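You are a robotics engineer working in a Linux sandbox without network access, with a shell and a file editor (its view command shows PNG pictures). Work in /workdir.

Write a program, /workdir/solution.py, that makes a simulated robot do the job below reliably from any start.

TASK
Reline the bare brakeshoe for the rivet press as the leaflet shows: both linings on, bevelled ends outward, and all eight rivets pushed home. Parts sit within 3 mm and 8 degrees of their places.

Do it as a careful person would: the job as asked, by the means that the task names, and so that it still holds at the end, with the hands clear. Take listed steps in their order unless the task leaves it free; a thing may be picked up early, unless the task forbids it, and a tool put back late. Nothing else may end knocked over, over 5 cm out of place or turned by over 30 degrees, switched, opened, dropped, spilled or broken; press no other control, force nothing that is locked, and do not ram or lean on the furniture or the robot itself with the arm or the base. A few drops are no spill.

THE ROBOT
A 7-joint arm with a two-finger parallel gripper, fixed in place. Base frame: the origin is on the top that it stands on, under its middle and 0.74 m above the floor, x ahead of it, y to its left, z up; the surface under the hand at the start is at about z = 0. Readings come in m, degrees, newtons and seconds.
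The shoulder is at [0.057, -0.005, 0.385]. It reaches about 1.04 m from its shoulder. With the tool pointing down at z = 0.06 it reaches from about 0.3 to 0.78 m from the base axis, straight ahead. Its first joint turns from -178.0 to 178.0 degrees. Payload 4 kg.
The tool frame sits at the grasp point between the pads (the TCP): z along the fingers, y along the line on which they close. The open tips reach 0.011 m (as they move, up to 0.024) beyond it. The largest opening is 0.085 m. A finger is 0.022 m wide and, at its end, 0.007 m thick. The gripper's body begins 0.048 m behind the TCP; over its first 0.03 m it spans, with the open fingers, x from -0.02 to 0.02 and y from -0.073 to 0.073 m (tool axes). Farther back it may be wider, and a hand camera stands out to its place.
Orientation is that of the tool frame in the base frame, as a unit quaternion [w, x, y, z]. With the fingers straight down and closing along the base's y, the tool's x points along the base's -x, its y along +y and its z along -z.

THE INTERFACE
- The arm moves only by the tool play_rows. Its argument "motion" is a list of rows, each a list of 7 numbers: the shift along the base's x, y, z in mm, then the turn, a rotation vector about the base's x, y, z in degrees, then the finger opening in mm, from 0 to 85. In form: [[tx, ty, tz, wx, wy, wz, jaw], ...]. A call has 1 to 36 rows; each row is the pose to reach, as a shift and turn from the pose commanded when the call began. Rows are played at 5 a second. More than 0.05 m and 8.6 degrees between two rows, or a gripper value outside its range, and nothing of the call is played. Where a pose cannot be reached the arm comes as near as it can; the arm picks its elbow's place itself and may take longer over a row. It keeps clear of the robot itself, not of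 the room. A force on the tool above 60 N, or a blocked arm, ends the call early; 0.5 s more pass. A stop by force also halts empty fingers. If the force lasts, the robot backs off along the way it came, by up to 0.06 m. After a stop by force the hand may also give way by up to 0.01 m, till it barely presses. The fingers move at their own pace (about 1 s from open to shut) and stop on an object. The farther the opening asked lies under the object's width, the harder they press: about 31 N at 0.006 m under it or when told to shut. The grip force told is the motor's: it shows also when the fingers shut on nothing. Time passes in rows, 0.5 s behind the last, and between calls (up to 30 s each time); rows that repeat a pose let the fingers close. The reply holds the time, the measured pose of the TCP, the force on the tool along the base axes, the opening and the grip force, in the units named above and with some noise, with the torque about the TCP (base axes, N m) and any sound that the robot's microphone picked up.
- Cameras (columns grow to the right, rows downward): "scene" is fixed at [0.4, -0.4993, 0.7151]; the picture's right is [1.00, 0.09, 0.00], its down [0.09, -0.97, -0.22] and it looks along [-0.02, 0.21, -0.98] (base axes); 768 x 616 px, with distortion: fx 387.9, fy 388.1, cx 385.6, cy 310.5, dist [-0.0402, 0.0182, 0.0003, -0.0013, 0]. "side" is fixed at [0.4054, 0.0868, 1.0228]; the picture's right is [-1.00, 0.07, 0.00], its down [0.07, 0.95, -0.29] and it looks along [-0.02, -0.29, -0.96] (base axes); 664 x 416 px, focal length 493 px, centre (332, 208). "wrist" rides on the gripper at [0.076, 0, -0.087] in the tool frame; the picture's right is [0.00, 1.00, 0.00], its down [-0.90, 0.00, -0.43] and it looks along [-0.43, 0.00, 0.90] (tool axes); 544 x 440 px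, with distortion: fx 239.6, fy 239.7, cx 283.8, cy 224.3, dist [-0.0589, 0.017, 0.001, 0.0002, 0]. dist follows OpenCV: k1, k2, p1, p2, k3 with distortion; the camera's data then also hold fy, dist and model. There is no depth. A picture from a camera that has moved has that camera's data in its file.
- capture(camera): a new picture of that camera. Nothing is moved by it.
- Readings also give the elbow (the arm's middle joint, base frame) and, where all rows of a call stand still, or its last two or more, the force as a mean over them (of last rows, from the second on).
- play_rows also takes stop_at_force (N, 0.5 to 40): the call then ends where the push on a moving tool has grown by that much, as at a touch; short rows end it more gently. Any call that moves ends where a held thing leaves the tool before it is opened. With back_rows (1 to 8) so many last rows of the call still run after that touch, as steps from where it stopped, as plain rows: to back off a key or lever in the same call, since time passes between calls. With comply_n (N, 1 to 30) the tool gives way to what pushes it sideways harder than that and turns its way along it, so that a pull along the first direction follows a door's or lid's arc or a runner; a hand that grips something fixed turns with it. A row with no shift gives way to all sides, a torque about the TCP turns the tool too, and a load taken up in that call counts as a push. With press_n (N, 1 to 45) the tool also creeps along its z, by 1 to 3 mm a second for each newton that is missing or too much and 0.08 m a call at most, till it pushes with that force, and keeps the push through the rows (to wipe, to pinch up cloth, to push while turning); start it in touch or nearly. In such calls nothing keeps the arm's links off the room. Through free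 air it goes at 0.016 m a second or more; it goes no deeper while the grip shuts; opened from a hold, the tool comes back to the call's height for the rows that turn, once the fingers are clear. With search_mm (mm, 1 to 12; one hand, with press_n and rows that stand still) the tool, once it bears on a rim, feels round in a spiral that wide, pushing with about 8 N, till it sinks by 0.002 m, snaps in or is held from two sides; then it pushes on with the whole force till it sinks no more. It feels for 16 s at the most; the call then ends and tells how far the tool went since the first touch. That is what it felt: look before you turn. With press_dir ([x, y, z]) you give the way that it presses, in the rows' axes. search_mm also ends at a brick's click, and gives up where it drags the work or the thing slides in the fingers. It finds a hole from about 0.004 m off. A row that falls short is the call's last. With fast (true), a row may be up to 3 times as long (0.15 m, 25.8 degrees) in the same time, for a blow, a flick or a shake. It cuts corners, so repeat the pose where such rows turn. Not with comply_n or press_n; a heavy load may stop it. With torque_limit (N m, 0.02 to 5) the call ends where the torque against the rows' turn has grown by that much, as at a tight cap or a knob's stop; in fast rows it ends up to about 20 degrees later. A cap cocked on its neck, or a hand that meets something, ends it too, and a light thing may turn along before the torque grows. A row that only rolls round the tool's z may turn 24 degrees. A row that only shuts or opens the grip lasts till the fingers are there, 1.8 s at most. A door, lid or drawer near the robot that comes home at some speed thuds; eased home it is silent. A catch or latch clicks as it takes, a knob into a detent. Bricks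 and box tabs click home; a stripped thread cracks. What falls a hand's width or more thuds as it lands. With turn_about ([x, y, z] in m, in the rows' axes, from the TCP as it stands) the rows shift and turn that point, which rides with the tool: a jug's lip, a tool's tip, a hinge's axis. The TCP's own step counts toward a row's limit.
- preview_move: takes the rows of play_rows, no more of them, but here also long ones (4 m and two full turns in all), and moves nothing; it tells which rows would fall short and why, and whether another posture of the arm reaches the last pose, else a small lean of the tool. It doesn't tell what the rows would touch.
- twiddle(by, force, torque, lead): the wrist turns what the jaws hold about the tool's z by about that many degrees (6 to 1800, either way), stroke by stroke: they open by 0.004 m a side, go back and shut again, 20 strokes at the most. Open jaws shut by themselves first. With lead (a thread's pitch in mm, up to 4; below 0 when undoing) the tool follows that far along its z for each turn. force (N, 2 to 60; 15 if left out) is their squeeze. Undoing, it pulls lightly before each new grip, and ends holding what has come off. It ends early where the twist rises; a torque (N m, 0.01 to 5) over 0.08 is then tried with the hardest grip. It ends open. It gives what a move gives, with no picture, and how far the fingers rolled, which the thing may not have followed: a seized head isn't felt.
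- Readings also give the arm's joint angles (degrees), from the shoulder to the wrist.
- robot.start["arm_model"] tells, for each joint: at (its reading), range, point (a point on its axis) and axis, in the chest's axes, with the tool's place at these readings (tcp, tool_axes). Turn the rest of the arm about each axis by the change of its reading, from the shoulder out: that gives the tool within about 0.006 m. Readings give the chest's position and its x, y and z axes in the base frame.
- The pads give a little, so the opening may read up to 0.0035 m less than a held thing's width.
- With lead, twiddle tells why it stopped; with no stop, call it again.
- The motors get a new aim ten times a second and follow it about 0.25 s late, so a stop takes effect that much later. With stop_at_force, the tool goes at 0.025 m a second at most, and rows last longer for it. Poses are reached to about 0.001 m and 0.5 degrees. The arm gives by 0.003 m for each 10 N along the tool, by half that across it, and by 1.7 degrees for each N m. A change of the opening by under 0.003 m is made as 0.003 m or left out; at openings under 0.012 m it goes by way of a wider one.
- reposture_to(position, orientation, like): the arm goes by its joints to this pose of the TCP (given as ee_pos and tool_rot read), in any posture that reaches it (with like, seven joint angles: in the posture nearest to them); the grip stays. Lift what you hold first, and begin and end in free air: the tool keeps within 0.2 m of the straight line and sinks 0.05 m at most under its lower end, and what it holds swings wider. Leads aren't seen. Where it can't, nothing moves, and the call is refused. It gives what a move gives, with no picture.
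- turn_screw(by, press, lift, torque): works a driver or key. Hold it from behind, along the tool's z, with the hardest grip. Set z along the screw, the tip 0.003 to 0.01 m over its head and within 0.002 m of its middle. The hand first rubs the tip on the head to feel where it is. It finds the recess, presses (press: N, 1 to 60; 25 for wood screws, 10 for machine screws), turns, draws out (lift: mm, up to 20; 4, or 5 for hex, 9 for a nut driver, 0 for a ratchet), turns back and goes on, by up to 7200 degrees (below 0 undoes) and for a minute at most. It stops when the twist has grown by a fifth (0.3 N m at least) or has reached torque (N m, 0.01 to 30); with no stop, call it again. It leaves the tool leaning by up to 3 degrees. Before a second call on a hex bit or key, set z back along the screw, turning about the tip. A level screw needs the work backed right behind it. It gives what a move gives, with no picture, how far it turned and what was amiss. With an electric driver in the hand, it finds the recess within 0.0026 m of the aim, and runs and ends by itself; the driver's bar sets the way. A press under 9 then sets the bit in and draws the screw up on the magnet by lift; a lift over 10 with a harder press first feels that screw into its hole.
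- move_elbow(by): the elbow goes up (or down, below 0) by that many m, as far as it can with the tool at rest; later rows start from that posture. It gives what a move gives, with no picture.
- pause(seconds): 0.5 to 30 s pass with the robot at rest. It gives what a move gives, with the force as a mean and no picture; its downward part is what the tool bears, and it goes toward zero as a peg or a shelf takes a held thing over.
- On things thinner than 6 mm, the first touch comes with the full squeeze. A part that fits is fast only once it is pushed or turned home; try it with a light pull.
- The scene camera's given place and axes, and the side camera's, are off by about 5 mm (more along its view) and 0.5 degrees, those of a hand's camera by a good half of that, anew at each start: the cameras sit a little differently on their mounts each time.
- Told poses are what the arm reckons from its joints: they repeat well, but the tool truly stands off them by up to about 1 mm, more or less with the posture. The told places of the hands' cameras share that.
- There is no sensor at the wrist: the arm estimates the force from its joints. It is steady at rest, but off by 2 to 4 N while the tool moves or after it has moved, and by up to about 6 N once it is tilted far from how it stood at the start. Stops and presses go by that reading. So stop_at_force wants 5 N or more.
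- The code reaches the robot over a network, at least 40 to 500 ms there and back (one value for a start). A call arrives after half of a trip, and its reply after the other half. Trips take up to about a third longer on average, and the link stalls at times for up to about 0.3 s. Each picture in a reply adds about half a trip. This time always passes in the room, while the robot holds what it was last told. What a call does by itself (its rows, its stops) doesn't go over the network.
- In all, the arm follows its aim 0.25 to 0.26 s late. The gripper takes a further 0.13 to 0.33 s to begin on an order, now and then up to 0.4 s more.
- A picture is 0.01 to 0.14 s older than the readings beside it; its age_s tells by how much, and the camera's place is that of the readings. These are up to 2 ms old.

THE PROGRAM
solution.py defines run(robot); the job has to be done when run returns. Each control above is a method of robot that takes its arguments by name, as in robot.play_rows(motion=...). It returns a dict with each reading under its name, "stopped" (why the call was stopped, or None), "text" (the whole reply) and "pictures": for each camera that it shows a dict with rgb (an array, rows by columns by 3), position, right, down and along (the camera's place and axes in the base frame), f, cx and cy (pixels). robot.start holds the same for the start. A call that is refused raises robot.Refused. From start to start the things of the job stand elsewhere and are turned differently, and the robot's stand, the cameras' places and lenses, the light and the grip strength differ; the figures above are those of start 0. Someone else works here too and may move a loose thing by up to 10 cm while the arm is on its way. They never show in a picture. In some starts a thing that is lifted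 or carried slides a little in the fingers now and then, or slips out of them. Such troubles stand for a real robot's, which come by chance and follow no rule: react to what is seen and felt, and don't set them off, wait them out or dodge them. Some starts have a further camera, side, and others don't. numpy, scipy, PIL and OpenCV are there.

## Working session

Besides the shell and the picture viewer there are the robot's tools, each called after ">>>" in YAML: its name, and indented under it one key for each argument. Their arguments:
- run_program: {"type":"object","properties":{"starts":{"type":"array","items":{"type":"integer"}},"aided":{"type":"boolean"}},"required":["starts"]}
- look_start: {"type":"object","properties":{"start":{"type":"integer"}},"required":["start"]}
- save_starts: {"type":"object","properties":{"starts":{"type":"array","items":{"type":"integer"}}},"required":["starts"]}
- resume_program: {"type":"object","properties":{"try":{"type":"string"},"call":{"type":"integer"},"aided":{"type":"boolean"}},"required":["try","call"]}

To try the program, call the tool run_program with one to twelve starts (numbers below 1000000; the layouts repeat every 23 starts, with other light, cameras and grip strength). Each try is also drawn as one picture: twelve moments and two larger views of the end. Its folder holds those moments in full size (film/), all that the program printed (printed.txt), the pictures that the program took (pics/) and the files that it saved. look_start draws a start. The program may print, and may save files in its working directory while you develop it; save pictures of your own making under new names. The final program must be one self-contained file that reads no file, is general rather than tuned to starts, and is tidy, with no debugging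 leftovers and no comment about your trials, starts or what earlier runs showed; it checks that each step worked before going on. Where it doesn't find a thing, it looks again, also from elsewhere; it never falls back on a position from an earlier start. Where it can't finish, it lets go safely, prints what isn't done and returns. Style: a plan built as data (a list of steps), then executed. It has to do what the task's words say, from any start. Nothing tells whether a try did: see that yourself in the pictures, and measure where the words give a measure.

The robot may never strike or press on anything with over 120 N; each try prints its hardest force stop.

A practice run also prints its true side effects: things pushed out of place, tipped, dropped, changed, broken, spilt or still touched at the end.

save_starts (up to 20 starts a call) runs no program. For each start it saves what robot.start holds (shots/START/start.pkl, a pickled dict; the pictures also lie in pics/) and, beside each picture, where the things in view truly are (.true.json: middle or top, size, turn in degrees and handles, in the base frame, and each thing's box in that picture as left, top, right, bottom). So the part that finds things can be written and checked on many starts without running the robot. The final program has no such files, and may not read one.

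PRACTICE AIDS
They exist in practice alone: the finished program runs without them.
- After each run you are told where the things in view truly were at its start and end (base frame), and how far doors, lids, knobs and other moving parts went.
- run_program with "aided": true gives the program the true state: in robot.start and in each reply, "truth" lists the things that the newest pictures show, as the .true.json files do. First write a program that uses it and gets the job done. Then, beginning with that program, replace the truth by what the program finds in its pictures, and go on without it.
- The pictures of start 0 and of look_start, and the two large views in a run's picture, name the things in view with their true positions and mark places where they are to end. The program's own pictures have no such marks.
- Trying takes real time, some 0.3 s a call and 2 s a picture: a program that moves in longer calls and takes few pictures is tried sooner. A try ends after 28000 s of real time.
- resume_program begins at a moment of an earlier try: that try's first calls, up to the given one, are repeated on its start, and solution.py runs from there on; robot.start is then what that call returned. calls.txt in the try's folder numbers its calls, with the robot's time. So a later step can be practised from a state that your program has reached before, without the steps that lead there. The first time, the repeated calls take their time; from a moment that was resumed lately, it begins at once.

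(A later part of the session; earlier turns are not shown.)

```bash
cd /workdir && ls -la . src dev runs && cat src/10_base.py src/20_view.py
```

```text
.:
total 68
drwxr-xr-x  9 agent agent  4096 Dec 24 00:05 .
drwxr-xr-x 22 root  root   4096 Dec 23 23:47 ..
drwxr-xr-x  2 agent agent  4096 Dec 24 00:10 dev
drwxr-xr-x  2 agent agent  4096 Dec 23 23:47 pics
drwxr-xr-x 15 agent agent  4096 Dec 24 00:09 runs
drwxr-xr-x 25 agent agent  4096 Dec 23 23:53 shots
-rw-r--r--  1 agent agent 29321 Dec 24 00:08 solution.py
drwxr-xr-x  2 agent agent  4096 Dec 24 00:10 src
drwxr-xr-x  3 agent agent  4096 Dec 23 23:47 start0
drwxr-xr-x  2 agent agent  4096 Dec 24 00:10 view

dev:
total 72
drwxr-xr-x 2 agent agent 4096 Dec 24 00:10 .
drwxr-xr-x 9 agent agent 4096 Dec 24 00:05 ..
-rw-r--r-- 1 agent agent 1198 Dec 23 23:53 dump.py
-rw-r--r-- 1 agent agent 1705 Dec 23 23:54 e1.py
-rw-r--r-- 1 agent agent 2203 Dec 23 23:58 e2.py
-rw-r--r-- 1 agent agent 2967 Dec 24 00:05 e3.py
-rw-r--r-- 1 agent agent 2431 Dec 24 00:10 ld.py
-rw-r--r-- 1 agent agent 1553 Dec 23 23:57 m1.py
-rw-r--r-- 1 agent agent 2396 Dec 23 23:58 m2.py
-rw-r--r-- 1 agent agent 1577 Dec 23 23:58 m3.py
-rw-r--r-- 1 agent agent 2010 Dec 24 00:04 m4.py
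-rw-r--r-- 1 agent agent  647 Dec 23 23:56 mont.py
-rw-r--r-- 1 agent agent 1489 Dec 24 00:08 rec.py
-rw-r--r-- 1 agent agent  705 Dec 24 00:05 t1.py
-rw-r--r-- 1 agent agent 1079 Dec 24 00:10 t2.py
-rw-r--r-- 1 agent agent 1467 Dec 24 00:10 t3.py
-rw-r--r-- 1 agent agent 3536 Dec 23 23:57 vis.py
-rw-r--r-- 1 agent agent 2762 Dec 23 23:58 xlib.py

runs:
total 60
drwxr-xr-x 15 agent agent 4096 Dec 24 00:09 .
drwxr-xr-x  9 agent agent 4096 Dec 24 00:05 ..
drwxr-xr-x  3 agent agent 4096 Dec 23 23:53 003_start3
drwxr-xr-x  4 agent agent 4096 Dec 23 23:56 004_start2
drwxr-xr-x  4 agent agent 4096 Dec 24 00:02 005_start2
drwxr-xr-x  4 agent agent 4096 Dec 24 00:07 006_start16
drwxr-xr-x  4 agent agent 4096 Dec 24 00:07 006_start3
drwxr-xr-x  4 agent agent 4096 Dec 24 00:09 007_start0
drwxr-xr-x  4 agent agent 4096 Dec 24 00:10 007_start1
drwxr-xr-x  4 agent agent 4096 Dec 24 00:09 007_start10
drwxr-xr-x  4 agent agent 4096 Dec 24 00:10 007_start12
drwxr-xr-x  4 agent agent 4096 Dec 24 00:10 007_start19
drwxr-xr-x  4 agent agent 4096 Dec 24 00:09 007_start21
drwxr-xr-x  4 agent agent 4096 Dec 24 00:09 007_start4
drwxr-xr-x  4 agent agent 4096 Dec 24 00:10 007_start7

src:
total 40
drwxr-xr-x 2 agent agent 4096 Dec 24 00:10 .
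drwxr-xr-x 9 agent agent 4096 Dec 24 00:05 ..
-rw-r--r-- 1 agent agent 3875 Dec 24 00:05 10_base.py
-rw-r--r-- 1 agent agent 9886 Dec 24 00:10 20_view.py
-rw-r--r-- 1 agent agent 3302 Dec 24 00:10 30_shoe.py
-rw-r--r-- 1 agent agent 8765 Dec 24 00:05 50_arm.py
"""Reline a brakeshoe: left lining, its four rivets, right lining, its four rivets.

Lengths are in mm and angles in degrees. A pose is a 4 x 4 matrix. The frames are:
  board   on the table under the shoe's middle; x along the shoe, y towards the leaflet
  lining  in the middle of its outer face; x towards the bevelled end, z outward
  rivet   in the middle of its head; the shank runs along -z
"""
import itertools
from dataclasses import dataclass

import cv2
import numpy as np
from scipy import ndimage
from scipy.optimize import least_squares
from scipy.spatial.transform import Rotation

# The parts
BOARD_X, BOARD_Y, BOARD_TOP = 360, (-100, 180), 12
CRADLE_X, CRADLE_Y, CRADLE_TOP = 150, 45, 24
SHOE_RADIUS, SHOE_TOP, HALF_WIDTH = 165, 95, 28
LINING_RADIUS, LINING_ARC, LINING_SEAT = 174, 22, 22.5
BEVEL_START, BEVEL_RADIUS = 16.5, 168.2
HOLE_ARC, HOLE_Y, HOLE_RADIUS, BORE_RADIUS = 11, 15, 3.2, 6.55
HEAD_RADIUS, HEAD_HALF, SHANK_RADIUS, SHANK_END = 6, 1.5, 2.5, 21.5
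RING_RADIUS, RING_TOP = 9.7, 21
RINGS = np.array([(x, y, RING_TOP) for x in (-291, -235, 235, 291) for y in (45, 97)], float)
LEAFLET_HALF, LEAFLET_LENGTH, LEAFLET_LEAN = 210, 305, 30

# The robot
SHOULDER = np.array([60.0, 0.0, 385.0])
UPPER_ARM, FOREARM, HAND_LENGTH = 420.8, 314.4, 309.5
NEAREST, FARTHEST = 252, 720
PAD_HALF, PAD_LENGTH = 11, 37.5
WIDE_OPEN = 85
UP = np.array([0.0, 0.0, 1.0])
POINT_DOWN = np.diag([1.0, -1.0, -1.0, 1.0])


class Setback(Exception):
    """A step did not work this time."""


# ---------------------------------------------------------------- geometry

inv = np.linalg.inv


def norm(v):
    return np.linalg.norm(v, axis=-1)


def unit(v):
    v = np.asarray(v, float)
    return v / np.maximum(norm(v), 1e-9)[..., None]


def wrap(angle):
    return (angle + 180) % 360 - 180


def sin(angle):
    return np.sin(np.radians(angle))


def cos(angle):
    return np.cos(np.radians(angle))


def bearing(v):
    return np.degrees(np.arctan2(v[1], v[0]))


def angle_between(a, b):
    return np.degrees(np.arccos(np.clip(unit(a) @ unit(b), -1, 1)))


def shift(x=0.0, y=0.0, z=0.0):
    pose = np.eye(4)
    pose[:3, 3] = x, y, z
    return pose


def turn(x=0.0, y=0.0, z=0.0):
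    pose = np.eye(4)
    pose[:3, :3] = cv2.Rodrigues(np.radians(np.array([x, y, z], float)))[0]
    return pose


def turn_of(pose):
    return Rotation.from_matrix(pose[:3, :3]).as_rotvec(degrees=True)


def at(pose):
    return pose[:3, 3]


def axis(pose):
    return pose[:3, 2]


def carry(pose, points):
    return np.asarray(points, float) @ pose[:3, :3].T + at(pose)


def nudge(pose, change):
    """The pose shifted and turned in its own axes."""
    return pose @ shift(*change[:3]) @ turn(*change[3:])


def swing(a, b):
    """The shortest turn that takes direction a to direction b, as a rotation vector."""
    return unit(np.cross(a, b)) * angle_between(a, b)


def grid(*values):
    return np.stack(np.meshgrid(*values, indexing="ij"), -1).astype(float)


def cloud(*values):
    return grid(*values).reshape(-1, len(values))


def on_arc(radius, angle, y):
    return np.stack(np.broadcast_arrays(radius * sin(angle), y, radius * cos(angle)), -1).astype(float)


SHOE_AXIS = shift(z=SHOE_TOP - SHOE_RADIUS)


def lining_seat(side):
    """Where a lining belongs, in the board's frame; side is -1 (left) or 1 (right)."""
    return SHOE_AXIS @ turn(z=90 - 90 * side) @ turn(y=LINING_SEAT) @ shift(z=LINING_RADIUS)


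def along_lining(angle, y=0.0):
    """A place on a lining's outer face, in the lining's frame."""
    return shift(z=-LINING_RADIUS) @ turn(y=angle) @ shift(y=y, z=LINING_RADIUS)


BORES = [along_lining(a * HOLE_ARC, b * HOLE_Y) for a, b in ((-1, 1), (1, -1), (-1, -1), (1, 1))]


def tip_reach(gap):
    """How far the finger tips reach beyond the grasp point at this opening."""
    return np.sqrt(57.15 ** 2 - (gap / 2 - 5.7) ** 2) - 32.75


# ---------------------------------------------------------------- pictures

class View:
    """A picture with its camera's lens and pose; for the wrist camera also the hand's state."""

    def __init__(self, picture, tool=None, gap=None, mount=None):
        self.rgb = np.asarray(picture["rgb"], np.float32)
        self.focus = np.array([picture["f"], picture.get("fy", picture["f"])])
        self.centre = np.array([picture["cx"], picture["cy"]]) - 0.5
        self.dist = np.array(picture.get("dist", np.zeros(5)), float)
        self.tool, self.gap = tool, gap
        self.camera = told_camera(picture)
        self.open = np.zeros(self.rgb.shape[:2], np.float32)
        self.open[3:-3, 3:-3] = 1
        if tool is not None:
            self.seat(mount)

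    def seat(self, mount):
        """Places the camera on the hand, and blanks what the gripper hides."""
        self.camera = self.tool @ mount
        self.open[3:-3, 3:-3] = 1
        for corners in finger_hulls(self.gap):
            self.blank(self.open, carry(self.tool, corners))

    def blank(self, layer, corners):
        cv2.fillConvexPoly(layer, cv2.convexHull(np.round(self.project(corners)).astype(np.int32)), 0)

    def project(self, points, camera=None):
        camera = self.camera if camera is None else camera
        local = (points - at(camera)) @ camera[:3, :3]
        depth = np.maximum(local[..., 2], 1)
        x, y = np.clip(local[..., 0] / depth, -9, 9), np.clip(local[..., 1] / depth, -9, 9)
        r2 = np.minimum(x * x + y * y, 4)
        k1, k2, p1, p2, k3 = self.dist
        gain = 1 + r2 * (k1 + r2 * (k2 + r2 * k3))
        bent = (x * gain + 2 * p1 * x * y + p2 * (r2 + 2 * x * x), y * gain + p1 * (r2 + 2 * y * y) + 2 * p2 * x * y)
        return np.stack(bent, -1) * self.focus + self.centre

    def read(self, layer, points):
        """A layer's values at these points, and whether the picture shows them."""
        pixels = self.project(points)
        return sample(layer, pixels), sample(self.open, pixels) > 0.99

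    def blueness(self):
        red, _, blue = cv2.split(cv2.GaussianBlur(self.rgb, (0, 0), 1))
        return (blue - red) / (blue + red + 10)

    def lightness(self):
        return np.log(self.rgb.mean(2) + 10)


def told_camera(picture):
    pose = shift(*np.array(picture["position"]) * 1000)
    left, _, right = np.linalg.svd(np.c_[picture["right"], picture["down"], picture["along"]])
    pose[:3, :3] = left @ right
    return pose


def finger_hulls(gap):
    """Corners of the convex pieces of the gripper that the wrist camera sees."""
    tip, half = tip_reach(gap), gap / 2
    hulls = [cloud((-22, 22), (-75, 75), (-75, -46))]
    for side in (-1, 1):
        pieces = (cloud((-11.5, 11.5), (half - 0.3, half + 8.5), (tip - 40, tip + 1)),
                  cloud((-9, 9), (half, half + 16), (tip - 40, tip - 3)),
                  np.r_[cloud((-16, 16), (half, half + 22), (tip - 50, tip - 35)),
                        cloud((-21, 21), (4, 75), (-70, -60)),
                        cloud((-16, 16), (half + 36,), (tip - 42,))])
        hulls += [piece * (1, side, 1) for piece in pieces]
    return hulls


def sample(layer, pixels):
    if layer.ndim == 3:
        return np.stack([sample(layer[..., k], pixels) for k in range(layer.shape[2])], -1)
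    return ndimage.map_coordinates(layer, [pixels[..., 1], pixels[..., 0]], order=1, mode="nearest")


def ramp(value, low, high):
    return np.clip((value - low) / (high - low), 0, 1)


def peaks(score, spacing, least):
    """The cells of the local maxima of a map, best first."""
    cells = np.argwhere((score == ndimage.maximum_filter(score, spacing)) & (score > least))
    return sorted(map(tuple, cells), key=lambda cell: -score[cell])


# ---------------------------------------------------------------- edge models
# A model is an array with one row for each edge point: its place, its tangent, the normal of
# its face, and how squarely (a cosine) that face has to be seen for the edge to count.

def edge(points, tangents, normals, facing):
    points, tangents, normals = np.broadcast_arrays(points, tangents, normals)
    return np.c_[points, tangents, normals, np.full(len(points), facing)]


def line_edge(a, b, count, normal, facing=0.3):
    a, b = np.array(a, float), np.array(b, float)
    return edge(np.linspace(a, b, count + 2)[1:-1], unit(b - a), normal, facing)


def arc_edge(radius, first, last, y, count):
    angles = np.linspace(first, last, count)
    return edge(on_arc(radius, angles, y), on_arc(1, angles + 90, 0), on_arc(1, angles, 0), 0.35)


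def circle_edge(radius, count, facing=0.45):
    angles = np.arange(count) * 360 / count
    spokes = np.c_[cos(angles), sin(angles), 0 * angles]
    return edge(spokes * radius, np.cross(UP, spokes), UP, facing)


def posed(pose, model):
    rotation = pose[:3, :3].T
    return np.c_[carry(pose, model[:, :3]), model[:, 3:6] @ rotation, model[:, 6:9] @ rotation, model[:, 9]]


def cradle_model():
    edges = []
    for a in (-1, 1):
        edges.append(line_edge((a * CRADLE_X, -CRADLE_Y, CRADLE_TOP), (a * CRADLE_X, CRADLE_Y, CRADLE_TOP), 16, UP))
        edges += [line_edge((a * CRADLE_X, b, CRADLE_TOP), (a * 100, b, CRADLE_TOP), 9, UP) for b in (-CRADLE_Y, CRADLE_Y)]
    return np.vstack(edges)


def shoe_model():
    edges = [posed(SHOE_AXIS, arc_edge(SHOE_RADIUS, -42, 42, y, 50)) for y in (-HALF_WIDTH, HALF_WIDTH)]
    for side, bore in itertools.product((-1, 1), BORES):
        edges.append(posed(lining_seat(side) @ bore @ shift(z=SHOE_RADIUS - LINING_RADIUS), circle_edge(HOLE_RADIUS, 14)))
    return np.vstack(edges + [cradle_model()])


def lining_model():
    slope = on_arc(1, LINING_ARC + 18, 0)
    ends = [(LINING_RADIUS, -LINING_ARC, on_arc(1, -LINING_ARC, 0)), (BEVEL_RADIUS, LINING_ARC + 0.3, slope)]
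    edges = [line_edge(on_arc(radius, angle, -HALF_WIDTH), on_arc(radius, angle, HALF_WIDTH), 20, normal, 0.15)
             for radius, angle, normal in ends]
    for y in (-HALF_WIDTH, HALF_WIDTH):
        edges.append(arc_edge(LINING_RADIUS, 1 - LINING_ARC, BEVEL_START - 0.5, y, 30))
        edges.append(line_edge(on_arc(LINING_RADIUS, BEVEL_START, y), on_arc(BEVEL_RADIUS, LINING_ARC, y), 6, slope, 0.15))
    outline = posed(shift(z=-LINING_RADIUS), np.vstack(edges))
    return np.vstack([outline] + [posed(bore, circle_edge(BORE_RADIUS, 18, 0.4)) for bore in BORES])


def pad_model(gap):
    """The pale side faces of the two finger pads, in the tool's frame."""
    tip, edges = tip_reach(gap), []
    for side in (-1, 1):
        inner, outer = side * (gap / 2 + 1.3), side * (gap / 2 + 6.7)
        edges += [line_edge((PAD_HALF, y, tip), (PAD_HALF, y, tip - PAD_LENGTH), 14, (1, 0, 0)) for y in (inner, outer)]
        edges += [line_edge((PAD_HALF, inner, z), (PAD_HALF, outer, z), 5, (1, 0, 0)) for z in (tip, tip - PAD_LENGTH)]
    return np.vstack(edges)


SHOE_EDGES, LINING_EDGES = shoe_model(), lining_model()


@dataclass
class Match:
    """Where a picture shows edges near those of a model."""
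    rows: np.ndarray
    pixels: np.ndarray
    across: np.ndarray
    expected: int

    def misses(self, view, points, camera=None):
        return ((view.project(points[self.rows], camera) - self.pixels) * self.across).sum(1)


def match_edges(view, model, reach):
    """Looks for a colour step within reach (pixels) of each visible point of a posed model."""
    pixels = view.project(model[:, :3])
    faces = (unit(at(view.camera) - model[:, :3]) * model[:, 6:9]).sum(1) > model[:, 9]
    rows = np.flatnonzero(faces & (sample(view.open, pixels) > 0.99))
    pixels = pixels[rows]
    along = unit(view.project(model[rows, :3] + 0.3 * model[rows, 3:6]) - pixels)
    across = along[:, ::-1] * (-1, 1)
    offsets = np.arange(-reach - 1.5, reach + 1.6, 0.5)
    line = pixels[:, None] + across[:, None] * offsets[:, None]
    colours = sum(sample(view.rgb, line + k * along[:, None]) for k in (-0.6, 0.6)) / 2
    steps = norm(colours[:, 4:] - colours[:, :-4])
    offsets, before, step, after = offsets[3:-3], steps[:, :-2], steps[:, 1:-1], steps[:, 2:]
    crest = (step >= before) & (step > after) & (step > 7) & (sample(view.open, line[:, 3:-3]) > 0.99)
    best = (crest * step * np.exp(-0.5 * (offsets / reach) ** 2)).argmax(1)
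    pick = np.arange(len(rows)), best
    offset = offsets[best] + 0.25 * (before - after)[pick] / np.minimum((before - 2 * step + after)[pick], -1e-6)
    found = crest[pick]
    return Match(rows[found], (pixels + across * offset[:, None])[found], across[found], len(rows))


def settle(misses, change, slack, tolerance):
    """A few robust Gauss-Newton steps; slack is how far each unknown may stray from zero."""
    slack = np.maximum(np.array(slack, float), 1e-4)
    error = misses(change)
    slopes = np.stack([(misses(change + step) - error) / 0.01 for step in np.eye(len(change)) * 0.01], 1)
    step = np.zeros(len(change))
    for _ in range(6):
        weighted = slopes.T / (1 + ((error + slopes @ step) / tolerance) ** 2)
        step = -np.linalg.solve(weighted @ slopes + np.diag(slack ** -2), weighted @ error + change / slack ** 2)
    return change + step


def fit_edges(views, model, guess, slack, reaches=(6, 4, 3, 2, 1.5)):
    """Fits a model's pose to pictures. Gives the pose and the share of its edges that they confirm."""
    change = np.zeros(6)

    def misses(trial):
        points = carry(nudge(guess, trial), model[:, :3])
        return np.concatenate([match.misses(view, points) for view, match in zip(views, matches)])

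    for reach in reaches:
        matches = [match_edges(view, posed(nudge(guess, change), model), reach) for view in views]
        change = settle(misses, change, slack, reach / 4)
    expected = max(sum(match.expected for match in matches), len(model) / 3)
    return nudge(guess, change), np.exp(-0.5 * (misses(change) / 0.7) ** 2).sum() / expected
```

```bash
cd /workdir && cat src/30_shoe.py src/50_arm.py
```

```text
# ---------------------------------------------------------------- finding the shoe

def pattern_mean(maps, points, yaw, cell):
    """For each cell, the mean over a turned pattern of points round it; there is a map for each height."""
    offsets = np.round(carry(turn(z=yaw), points)[:, :2] / cell).astype(int)
    return sum(np.roll(maps[z], -offset, (0, 1)) for offset, z in zip(offsets, points[:, 2])) / len(points)


def shoe_guesses(views, centre, span, cell):
    """Likely board poses, best first: a dark arch on a blue plate with wood all round."""
    rim = np.r_[cloud(np.linspace(-135, 135, 8), (-38, 38), (CRADLE_TOP,)), cloud((-141, 141), (-25, 0, 25), (CRADLE_TOP,))]
    around = np.r_[cloud(np.linspace(-140, 140, 6), (-62, 62), (BOARD_TOP,)), cloud((-168, 168), (-35, 0, 35), (BOARD_TOP,))]
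    arch = np.round(carry(SHOE_AXIS, on_arc(SHOE_RADIUS, *cloud((-36, -22, -7, 7, 22, 36), (-19, 19)).T)))
    steps = np.arange(-span, span + 1, cell)
    floor = grid(centre[0] + steps, centre[1] + steps, (0,))[:, :, 0]
    yaws = np.arange(0, 180, 3)
    scores = np.zeros((len(yaws),) + floor.shape[:2], np.float32)
    for view in views:
        blueness, lightness = view.blueness(), view.lightness()
        wood = ramp(-blueness, 0.03, 0.13)
        dark = ramp(np.average(lightness, weights=wood + 1e-6) - lightness, 0, 0.4) * ramp(-blueness, -0.15, -0.05)
        patterns = []
        for layer, points in ((ramp(blueness, 0.05, 0.18), rim), (wood, around), (dark, arch)):
            patterns.append(({z: np.prod(view.read(layer, floor + z * UP), 0) for z in set(points[:, 2])}, points))
        for score, yaw in zip(scores, yaws):
            blue_rim, wood_around, dark_arch = (pattern_mean(maps, points, yaw, cell) for maps, points in patterns)
            score += blue_rim * wood_around ** 3 * dark_arch
    guesses = []
    for cell_index in peaks(scores.max(0), round(150 / cell), 0.05)[:3]:
        board = shift(*floor[cell_index]) @ turn(z=yaws[scores.argmax(0)[cell_index]])
        guesses.append(board if at(inv(board))[1] < 0 else board @ turn(z=180))
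    return guesses


def calibrate(views, board, mount):
    """Fits the board's pose and the wrist camera's seat on the hand to the bare shoe and the finger pads."""
    slack = [20, 20, 2, 0.15, 0.15, 5] + [3, 3, 5, 0.4, 0.4, 0.4]
    pads = [posed(view.tool, pad_model(view.gap)) for view in views]
    change = np.zeros(12)
    for view in views:
        view.seat(mount)

    def models(trial):
        shoe = posed(nudge(board, trial[:6]), SHOE_EDGES)
        return [np.vstack([shoe, pad]) if reach < 4 else shoe for pad in pads]

    def misses(trial):
        return np.concatenate([match.misses(view, model[:, :3], view.tool @ nudge(mount, trial[6:]))
                               for view, model, match in zip(views, models(trial), matches)])

    for reach in (12, 10, 8, 6, 4, 3, 3, 2, 1.5, 1.5):
        matches = [match_edges(view, model, reach) for view, model in zip(views, models(change))]
        change = settle(misses, change, slack, reach / 4)
        for view in views:
            view.seat(nudge(mount, change[6:]))
    support = (abs(misses(change)) < 1).sum() / max(1, sum(match.expected for match in matches))
    return nudge(board, change[:6]), nudge(mount, change[6:]), support


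# ---------------------------------------------------------------- the arm

def wrist_of(tool):
    """The wrist's centre, from the shoulder."""
    return at(tool) - HAND_LENGTH * axis(tool) - SHOULDER


def attitude(tool):
    """The tool's lean from straight down (a rotation vector) and the bearing of its camera side."""
    lean = swing(-UP, axis(tool))
    return lean, bearing((turn(*-lean) @ tool)[:3, 0])


def tool_pose(place, lean, heading):
    return shift(*place) @ turn(*lean) @ turn(z=heading) @ POINT_DOWN


def plain_posture(tool):
    """Roughly the joint angles that reach a pose with the elbow up."""
    wrist = wrist_of(tool)
    span = np.clip(norm(wrist), NEAREST, FARTHEST)
    rise = np.degrees(np.arccos((UPPER_ARM ** 2 + span ** 2 - FOREARM ** 2) / (2 * UPPER_ARM * span)))
    elbow = np.degrees(np.arccos((span ** 2 - UPPER_ARM ** 2 - FOREARM ** 2) / (2 * UPPER_ARM * FOREARM)))
    shoulder = angle_between(UP, wrist) - rise
    pointing = axis(turn(y=-shoulder - elbow) @ turn(z=-bearing(wrist)) @ tool)
    bend = np.copysign(angle_between(UP, pointing), pointing[0])
    return [bearing(wrist), shoulder, 0, elbow, 0, bend, wrap(attitude(tool)[1] - bearing(wrist))]


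def strain(tool):
    """How awkward a pose is for the arm: 0 if easy, infinite if out of reach."""
    span = norm(wrist_of(tool))
    if not NEAREST <= span <= FARTHEST:
        return np.inf
    bend, spin = np.abs(plain_posture(tool)[5:])
    if bend > 112 or spin > 160:
        return np.inf
    return 2 * (ramp(-span, -NEAREST - 25, -NEAREST) + ramp(span, FARTHEST - 30, FARTHEST)
                + ramp(bend, 95, 112) + ramp(spin, 115, 160))


def within_reach(tool):
    """The pose, drawn level towards or away from the shoulder as far as the arm needs."""
    wrist = wrist_of(tool)
    span = np.clip(norm(wrist), NEAREST, FARTHEST)
    level = np.sqrt(max(span ** 2 - wrist[2] ** 2, 0))
    return shift(*(unit(wrist[:2]) * level - wrist[:2])) @ tool


def straight(start, goal, step=40.0):
    """Poses along the direct way from start to goal."""
    way, rotation = at(goal) - at(start), turn_of(goal @ inv(start))
    count = int(max(1, np.ceil(norm(way) / step), np.ceil(norm(rotation) / 8)))
    return [shift(*(at(start) + way * k)) @ turn(*rotation * k) @ shift(*-at(start)) @ start
            for k in np.arange(1, count + 1) / count]


class Arm:
    """The robot's controls in terms of poses."""

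    def __init__(self, robot):
        self.robot = robot
        self.note(robot.start)
        self.jaw = min(self.gap, WIDE_OPEN)
        self.told_mount = inv(self.tool) @ told_camera(robot.start["pictures"]["wrist"])
        self.mount = self.told_mount

    def note(self, reading):
        w, x, y, z = reading["tool_rot"]
        self.tool = shift(*np.array(reading["ee_pos"]) * 1000)
        self.tool[:3, :3] = Rotation.from_quat([x, y, z, w]).as_matrix()
        self.gap = reading["finger_gap"] * 1000
        self.force = np.array(reading["force"])
        self.joints = reading["joint angles"]
        self.stopped = reading["stopped"]

    def view(self, name, picture):
        if name != "wrist":
            return View(picture)
        return View(picture, told_camera(picture) @ inv(self.told_mount), self.gap, self.mount)

    def look(self, name="wrist"):
        return self.view(name, self.robot.capture(camera=name)["pictures"][name])

    def rows(self, poses):
        return [[*map(float, at(pose) - at(self.tool)), *map(float, turn_of(pose @ inv(self.tool))), float(self.jaw)]
                for pose in poses]

    def follow(self, poses, **options):
        """Plays poses that lie close together. Tells whether they all were played."""
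        while poses:
            rows = list(itertools.takewhile(lambda row: norm(row[3:6]) < 170, self.rows(poses[:36])))
            self.note(self.robot.play_rows(motion=rows, **options))
            if self.stopped or norm(at(self.tool) - at(poses[len(rows) - 1])) > 8:
                return False
            poses = poses[len(rows):]
            if poses:
                poses = straight(self.tool, poses[0]) + poses[1:]
        return True

    def move(self, goal, step=40.0, **options):
        return self.follow(straight(self.tool, goal, step), **options)

    def trim(self, goal, tolerance=0.4):
        """Takes up what the arm has left of the way to a pose."""
        for _ in range(3):
            if norm(at(self.tool) - at(goal)) > tolerance or norm(turn_of(goal @ inv(self.tool))) > 0.4:
                self.move(goal, 10)

    def grip(self, opening):
        self.jaw = opening
        self.follow([self.tool] * 2)

    def can_follow(self, poses):
        stride = len(poses) // 30 + 1
        reply = self.robot.preview_move(motion=self.rows(poses[::-1][::stride][::-1]))
        return "would fall short" not in reply["text"]

    def heading(self):
        """The bearing of the camera side, counted on as far as the wrist is wound."""
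        outward = bearing(wrist_of(self.tool))
        wound = self.joints[6] + self.joints[4] * cos(self.joints[5])
        return outward + wound + wrap(attitude(self.tool)[1] - outward - wound)

    def route(self, goal, level):
        """Poses up to a height, across and down to a goal, with the camera turning round the outside."""
        posture = plain_posture(goal)
        first = np.r_[at(self.tool)[:2], max(level, at(self.tool)[2]), attitude(self.tool)[0], self.heading()]
        last = np.r_[at(goal)[:2], max(level, at(goal)[2]), attitude(goal)[0], posture[0] + posture[6]]
        count = int(max(norm((last - first)[:3]) / 38, norm((last - first)[3:]) / 7.5)) + 2
        corners = straight(self.tool, tool_pose(first[:3], first[3:6], first[6]))
        corners += [tool_pose(s[:3], s[3:6], s[6]) for s in np.linspace(first, last, count)[1:]]
        corners += straight(corners[-1], goal)
        poses = [self.tool]
        for corner in corners:
            poses += straight(poses[-1], within_reach(corner), 45)
        return poses[1:]

    def unwind(self, goal):
        """Goes to a pose in free air by the joints, into the plain posture."""
        x, y, z, w = Rotation.from_matrix(goal[:3, :3]).as_quat()
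        self.note(self.robot.reposture_to(position=(at(goal) / 1000).tolist(), orientation=[float(v) for v in (w, x, y, z)],
                                          like=[float(angle) for angle in plain_posture(goal)]))


# ---------------------------------------------------------------- keeping clear

def hand_boxes(gap):
    """The hand as boxes in the tool frame: low corner, high corner, the margin wanted round it."""
    tip, half = tip_reach(gap), gap / 2
    return [((-11, -half - 7.5, tip - 8), (11, half + 7.5, tip), 0),
            ((-11, -half - 14, tip - 38), (11, half + 14, tip - 6), 1),
            ((-18, -half - 38, -48), (18, half + 38, tip - 37), 4),
            ((-20, -73, -100), (20, 73, -48), 6),
            ((-42, -42, -350), (42, 42, -80), 10),
            ((40, -22, -130), (103, 22, -76), 8),
            ((-68, -25, -135), (-35, 25, -85), 8),
            ((0, -48, -178), (80, 48, -135), 10)]


def pedestal_points():
    """The plate that the robot stands on, and its first link."""
    plate = cloud(np.linspace(-115, 115, 13), np.linspace(-115, 220, 19), (100,))
    column = [carry(shift(SHOULDER[0]) @ turn(z=angle), cloud((55,), (0,), np.arange(110, 440, 30)))
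              for angle in range(-120, 121, 30)]
    return np.vstack([plate] + column)


def shoe_points():
    """The lined shoe and its end stops, in the board's frame."""
    return carry(SHOE_AXIS, on_arc(LINING_RADIUS, *cloud(np.linspace(-54, 54, 45), np.linspace(-HALF_WIDTH, HALF_WIDTH, 5)).T))


def floor_height(points, margin=0.0):
    """The height of the table, board or cradle plate under points of the board's frame."""
    x, y = abs(points[..., 0]) - margin, points[..., 1]
    on_board = (x < BOARD_X) & (y > BOARD_Y[0] - margin) & (y < BOARD_Y[1] + margin)
    return np.where((x < CRADLE_X) & (abs(y) < CRADLE_Y + margin), CRADLE_TOP, BOARD_TOP * on_board)


def clearance(tool, boxes, obstacles, board):
    """The least room that the hand's boxes have beyond their margins."""
    local = carry(inv(tool), obstacles)
    local = local[(abs(local[:, :2]) < 150).all(1)]
    low, high, margin = (np.array(column, float) for column in zip(*boxes))
    beyond = np.maximum(low[:, None] - local, local - high[:, None])
    room = (norm(np.maximum(beyond, 0)) + np.minimum(beyond.max(2), 0)).min(1, initial=50)
    corners = carry(inv(board) @ tool, low[:, None] + (high - low)[:, None] * CUBE)
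    above = (corners[..., 2] - floor_height(corners, 2)).min(1)
    return (np.minimum(room, above) - margin).min()


CUBE = cloud((0, 1), (0, 1), (0, 1))
```

```bash
cd /workdir && cat dev/e3.py dev/rec.py dev/ld.py dev/t2.py
```

```text
class Job:
    def __init__(s,robot):
        s.arm=Arm(robot); s.board=None; s.obst=pedestal_points()
    def room(s,tool): return clearance(tool,hand_boxes(s.arm.gap),s.obst,s.board)
    def travel(s,goal):
        for level in (80,120,160,200,250,300,340):
            path=s.arm.route(goal,level)
            if min(map(s.room,path))>=min(15,s.room(goal)-1,s.room(s.arm.tool)-1): break
        if not s.arm.can_follow(path): print('cannot',at(goal),np.array(plain_posture(goal)),s.arm.joints); return False
        ok=s.arm.follow(path); print(ok,level,len(path),at(goal),np.array(plain_posture(goal)).round(0),np.array(s.arm.joints).round(0)); return ok
    def viewpoint(s,target,distance,side,slant,prefer=None):
        eye=carry(s.board,np.array(target)+distance*np.array([sin(slant)*cos(side),sin(slant)*sin(side),cos(slant)])); tg=carry(s.board,target)
        best=[]
        for h in range(-180,180,15):
            for pitch in (0,10,20):
                t=tool_pose((0,0,0),(0,0,0),h); ray=(t@s.arm.mount@turn(x=pitch))[:3,2]
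                t=turn(*swing(ray,tg-eye))@t; t=shift(*(eye-at(t@s.arm.mount)))@t
                pp=plain_posture(t)
                c=strain(t)+norm(attitude(t)[0])/30+abs(pitch-10)/30+(abs(pp[0]+pp[6]-s.arm.heading())/90 if prefer is None else abs(wrap(h-bearing(s.board[:3,0])-prefer))/20)
                if np.isfinite(c): best.append((c,t))
        for c,t in sorted(best,key=lambda b:b[0]):
            if s.room(t)>15: return t
    def see(s,*a,tag=''):
        t=s.viewpoint(*a)
        if t is None: print('no viewpoint',a); return
        if s.travel(t): REC.mark(tag); return s.arm.look()
def run(robot):
    J=Job(robot); A=J.arm
    G=shoe_guesses([A.view(*i) for i in robot.start['pictures'].items()],(300,0),750,8)
    J.board=G[0]; print('guess',at(G[0]),bearing(G[0][:3,0]))
    leaf=carry(shift(y=195)@turn(x=-30),cloud(np.arange(-320,321,20),(0,),np.arange(0,310,20)))
    cloth=cloud(np.arange(420,620,20),np.arange(-90,170,20),(110,))
    J.obst=np.vstack([pedestal_points(),carry(J.board,np.vstack([shoe_points(),leaf,cloth]))])
    v=J.see((0,0,60),300,90,3,tag='shoe0')
    J.board=shoe_guesses([v],at(J.board),270,3)[0]
    J.board,sup=fit_edges([v],SHOE_EDGES,J.board,(20,20,4,.5,.5,5)); print('fit',at(J.board),bearing(J.board[:3,0]),sup)
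    V=[v]+[J.see(*a,tag='shoe') for a in(((-40,0,80),200,180,20,180),((0,0,80),190,90,20,90),((30,0,80),200,45,15,30),((0,0,80),200,-90,5,90))]
    J.board,A.mount,sup=calibrate([v for v in V if v],J.board,A.mount); m=inv(A.told_mount)@A.mount
    print('cal',at(J.board),bearing(J.board[:3,0]),sup,at(m),turn_of(m)*10)
    REC.mark('cal',board=J.board,mount=A.mount)
    for j in (56,24,0): A.grip(j); REC.mark('jaw'); A.look()
    A.grip(85)
    for sd in(1,-1):
        for a in(((280*sd,-50,20),240,90+30*sd,15),((295*sd,100,20),230,90,10),((295*sd,100,20),230,90+90*sd,30),((295*sd,100,20),230,-90+30*sd*-1,25)):
            J.see(*a,tag='survey%d'%sd)

# ---- development recorder
import pickle as _pickle, traceback as _tb
np.set_printoptions(precision=1, suppress=True, linewidth=170)
class Recorder:
    def __init__(s, robot):
        s._r=robot; s.Refused=robot.Refused; s.start=robot.start; s.log=[('start',{},s._slim(robot.start))]; s.truth=robot.start.get('truth')
    def _slim(s,r):
        r=dict(r); r['pictures']={k:{**{a:b for a,b in v.items() if a!='rgb'},'png':cv2.imencode('.png',v['rgb'])[1]} for k,v in r.get('pictures',{}).items()}; return r
    def mark(s,tag,**kw): s.log.append(('mark',{'tag':tag,**kw},{}))
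    def __getattr__(s,name):
        f=getattr(s._r,name)
        def call(**kw):
            r=f(**kw); s.log.append((name,kw,s._slim(r))); s.truth=r.get('truth') or s.truth
            if r.get('stopped') and 'as was asked' not in r['stopped'] or 'short' in r['text'] or 'sound' in r['text']: print('  !!',name,r.get('t'),str(r['stopped'])[:120],[l[:200] for l in r['text'].split('\n') if 'short' in l or 'sound' in l])
            return r
        return call
_run=run
_print=print; _lines=[]
def print(*a,**k): _lines.append('[%d] '%(sum(l[0]!='mark' for l in REC.log)-1)+' '.join(map(str,a))) if 'REC' in globals() else _print(*a,**k)
def run(robot):
    global REC
    REC=Recorder(robot)
    try: _run(REC)
    except Exception: print(_tb.format_exc()); _print('CRASH',_tb.format_exc()[-300:])
    finally: open('notes.txt','w').write('\n'.join(_lines)+'\n'); _pickle.dump(REC.log,open('log.pkl','wb'))
import sys,glob,pickle,time
exec(''.join(open(f).read() for f in sorted(glob.glob('/workdir/src/*.py'))))
from PIL import Image
np.set_printoptions(precision=2, suppress=True, linewidth=170)
def unpic(p): return {**p,'rgb':cv2.imdecode(p['png'],1)}
class Log:
    def __init__(s,d):
        s.name=d.rstrip('/').split('/')[-1]; s.log=pickle.load(open(d+'/log.pkl','rb')); st=s.log[0][2]; st['pictures']={k:unpic(v) for k,v in st['pictures'].items()}
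        class R: start=st
        s.arm=A=Arm(R); s.truth=st.get('truth'); s.views=[]; tag=''; n=0; truth=s.truth; s.marks=[]
        for name,kw,r in s.log:
            if name=='mark' and kw['tag']=='cal': s.board=kw['board']; A.mount=kw['mount']
        for name,kw,r in s.log[1:]:
            if name=='mark': tag=kw['tag']; s.marks.append((n,kw)); continue
            n+=1; truth=r.get('truth') or truth
            if 'ee_pos' in r: A.note(r)
            if name=='capture':
                v=A.view(kw['camera'],unpic(r['pictures'][kw['camera']])); v.tag=tag; v.n=n; v.truth=truth; s.views.append(v); tag=''
        s.end=truth
        if s.name[:3] in('006','007'):
            s.board,A.mount,s.sup=calibrate(s.tagged('shoe')+s.tagged('jaw')[:2],s.board,A.told_mount)
            for v in s.views: v.seat(A.mount)
    def tagged(s,t): return [v for v in s.views if v.tag.startswith(t)]
    def at(s,n): return min(s.views,key=lambda v:abs(v.n-n))
    def things(s,n): return [t for t in s.truth if n in t['name']]
SURV=sorted(glob.glob('/workdir/runs/00[67]_*'))
def pack(ims,out,W=1900):
    x=y=h=0;pos=[]
    for im in ims:
        if x+im.shape[1]>W: x=0;y+=h;h=0
        pos.append((x,y));x+=im.shape[1];h=max(h,im.shape[0])
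    M=Image.new('RGB',(max(p[0]+im.shape[1] for p,im in zip(pos,ims)),y+h))
    for p,im in zip(pos,ims): M.paste(Image.fromarray(np.clip(im,0,255).astype(np.uint8)),p)
    M.save(out)
def crop(v,P,h,scale,layer=None,pts=()):
    u=np.round(v.project(np.array(P,float))); im=v.rgb if layer is None else np.dstack([layer]*3).astype(np.float32)
    im=cv2.resize(cv2.getRectSubPix(im,(2*h+1,2*h+1),(float(u[0]),float(u[1]))),None,fx=scale,fy=scale,interpolation=cv2.INTER_CUBIC)
    im=np.ascontiguousarray(np.clip(im,0,255).astype(np.uint8))
    for Q,col in zip(pts,((0,255,0),(255,0,0),(0,100,255))):
        for a in v.project(Q): cv2.circle(im,tuple((((a-u+h+.5)*scale-.5)*16).astype(int).tolist()),10,col,-1,cv2.LINE_AA,4)
    return im
exec(open('dev/ld.py').read())
# where the pad's lit side face lies, for the camera seat found from the shoe alone
out={}
for d in SURV:
    L=Log(d)
    for v in L.tagged('shoe')[-1:]+L.tagged('jaw'):
        h=v.gap/2; t=tip_reach(v.gap); row=[]
        for sd in(-1,1):
            for a,b,dv in(((11,sd*(h+1),t-3),(11,sd*(h+1),t-34),(0,sd,0)),((11,sd*(h+7),t-3),(11,sd*(h+7),t-34),(0,sd,0)),((11,sd*(h+2),t),(11,sd*(h+6),t),(0,0,1)),((11,sd*(h+2),t-37.5),(11,sd*(h+6),t-37.5),(0,0,1))):
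                m=posed(v.tool,line_edge(a,b,8,(1,0,0),0)); v.open[:]=1; mt=match_edges(v,m,2.5)
                e0=mt.misses(v,m[:,:3]); e1=mt.misses(v,m[:,:3]+v.tool[:3,:3]@dv); row.append(np.median(e0/(e0-e1)) if len(e0) else np.nan)
        out.setdefault(round(v.gap/8)*8,[]).append(row+[v.gap])
for g,r in out.items(): print(g,np.nanmedian(r,0),np.nanstd(r,0))
print(np.array(out[88]))
ims=[]
for d in SURV[::2]:
    L=Log(d)
    for v,sd in((L.tagged('survey1')[2],1),(L.tagged('survey-1')[1],-1)): ims.append(crop(v,carry(L.board,(295*sd,100,20)),125,1.5))
pack(ims,'view/a.png')
```

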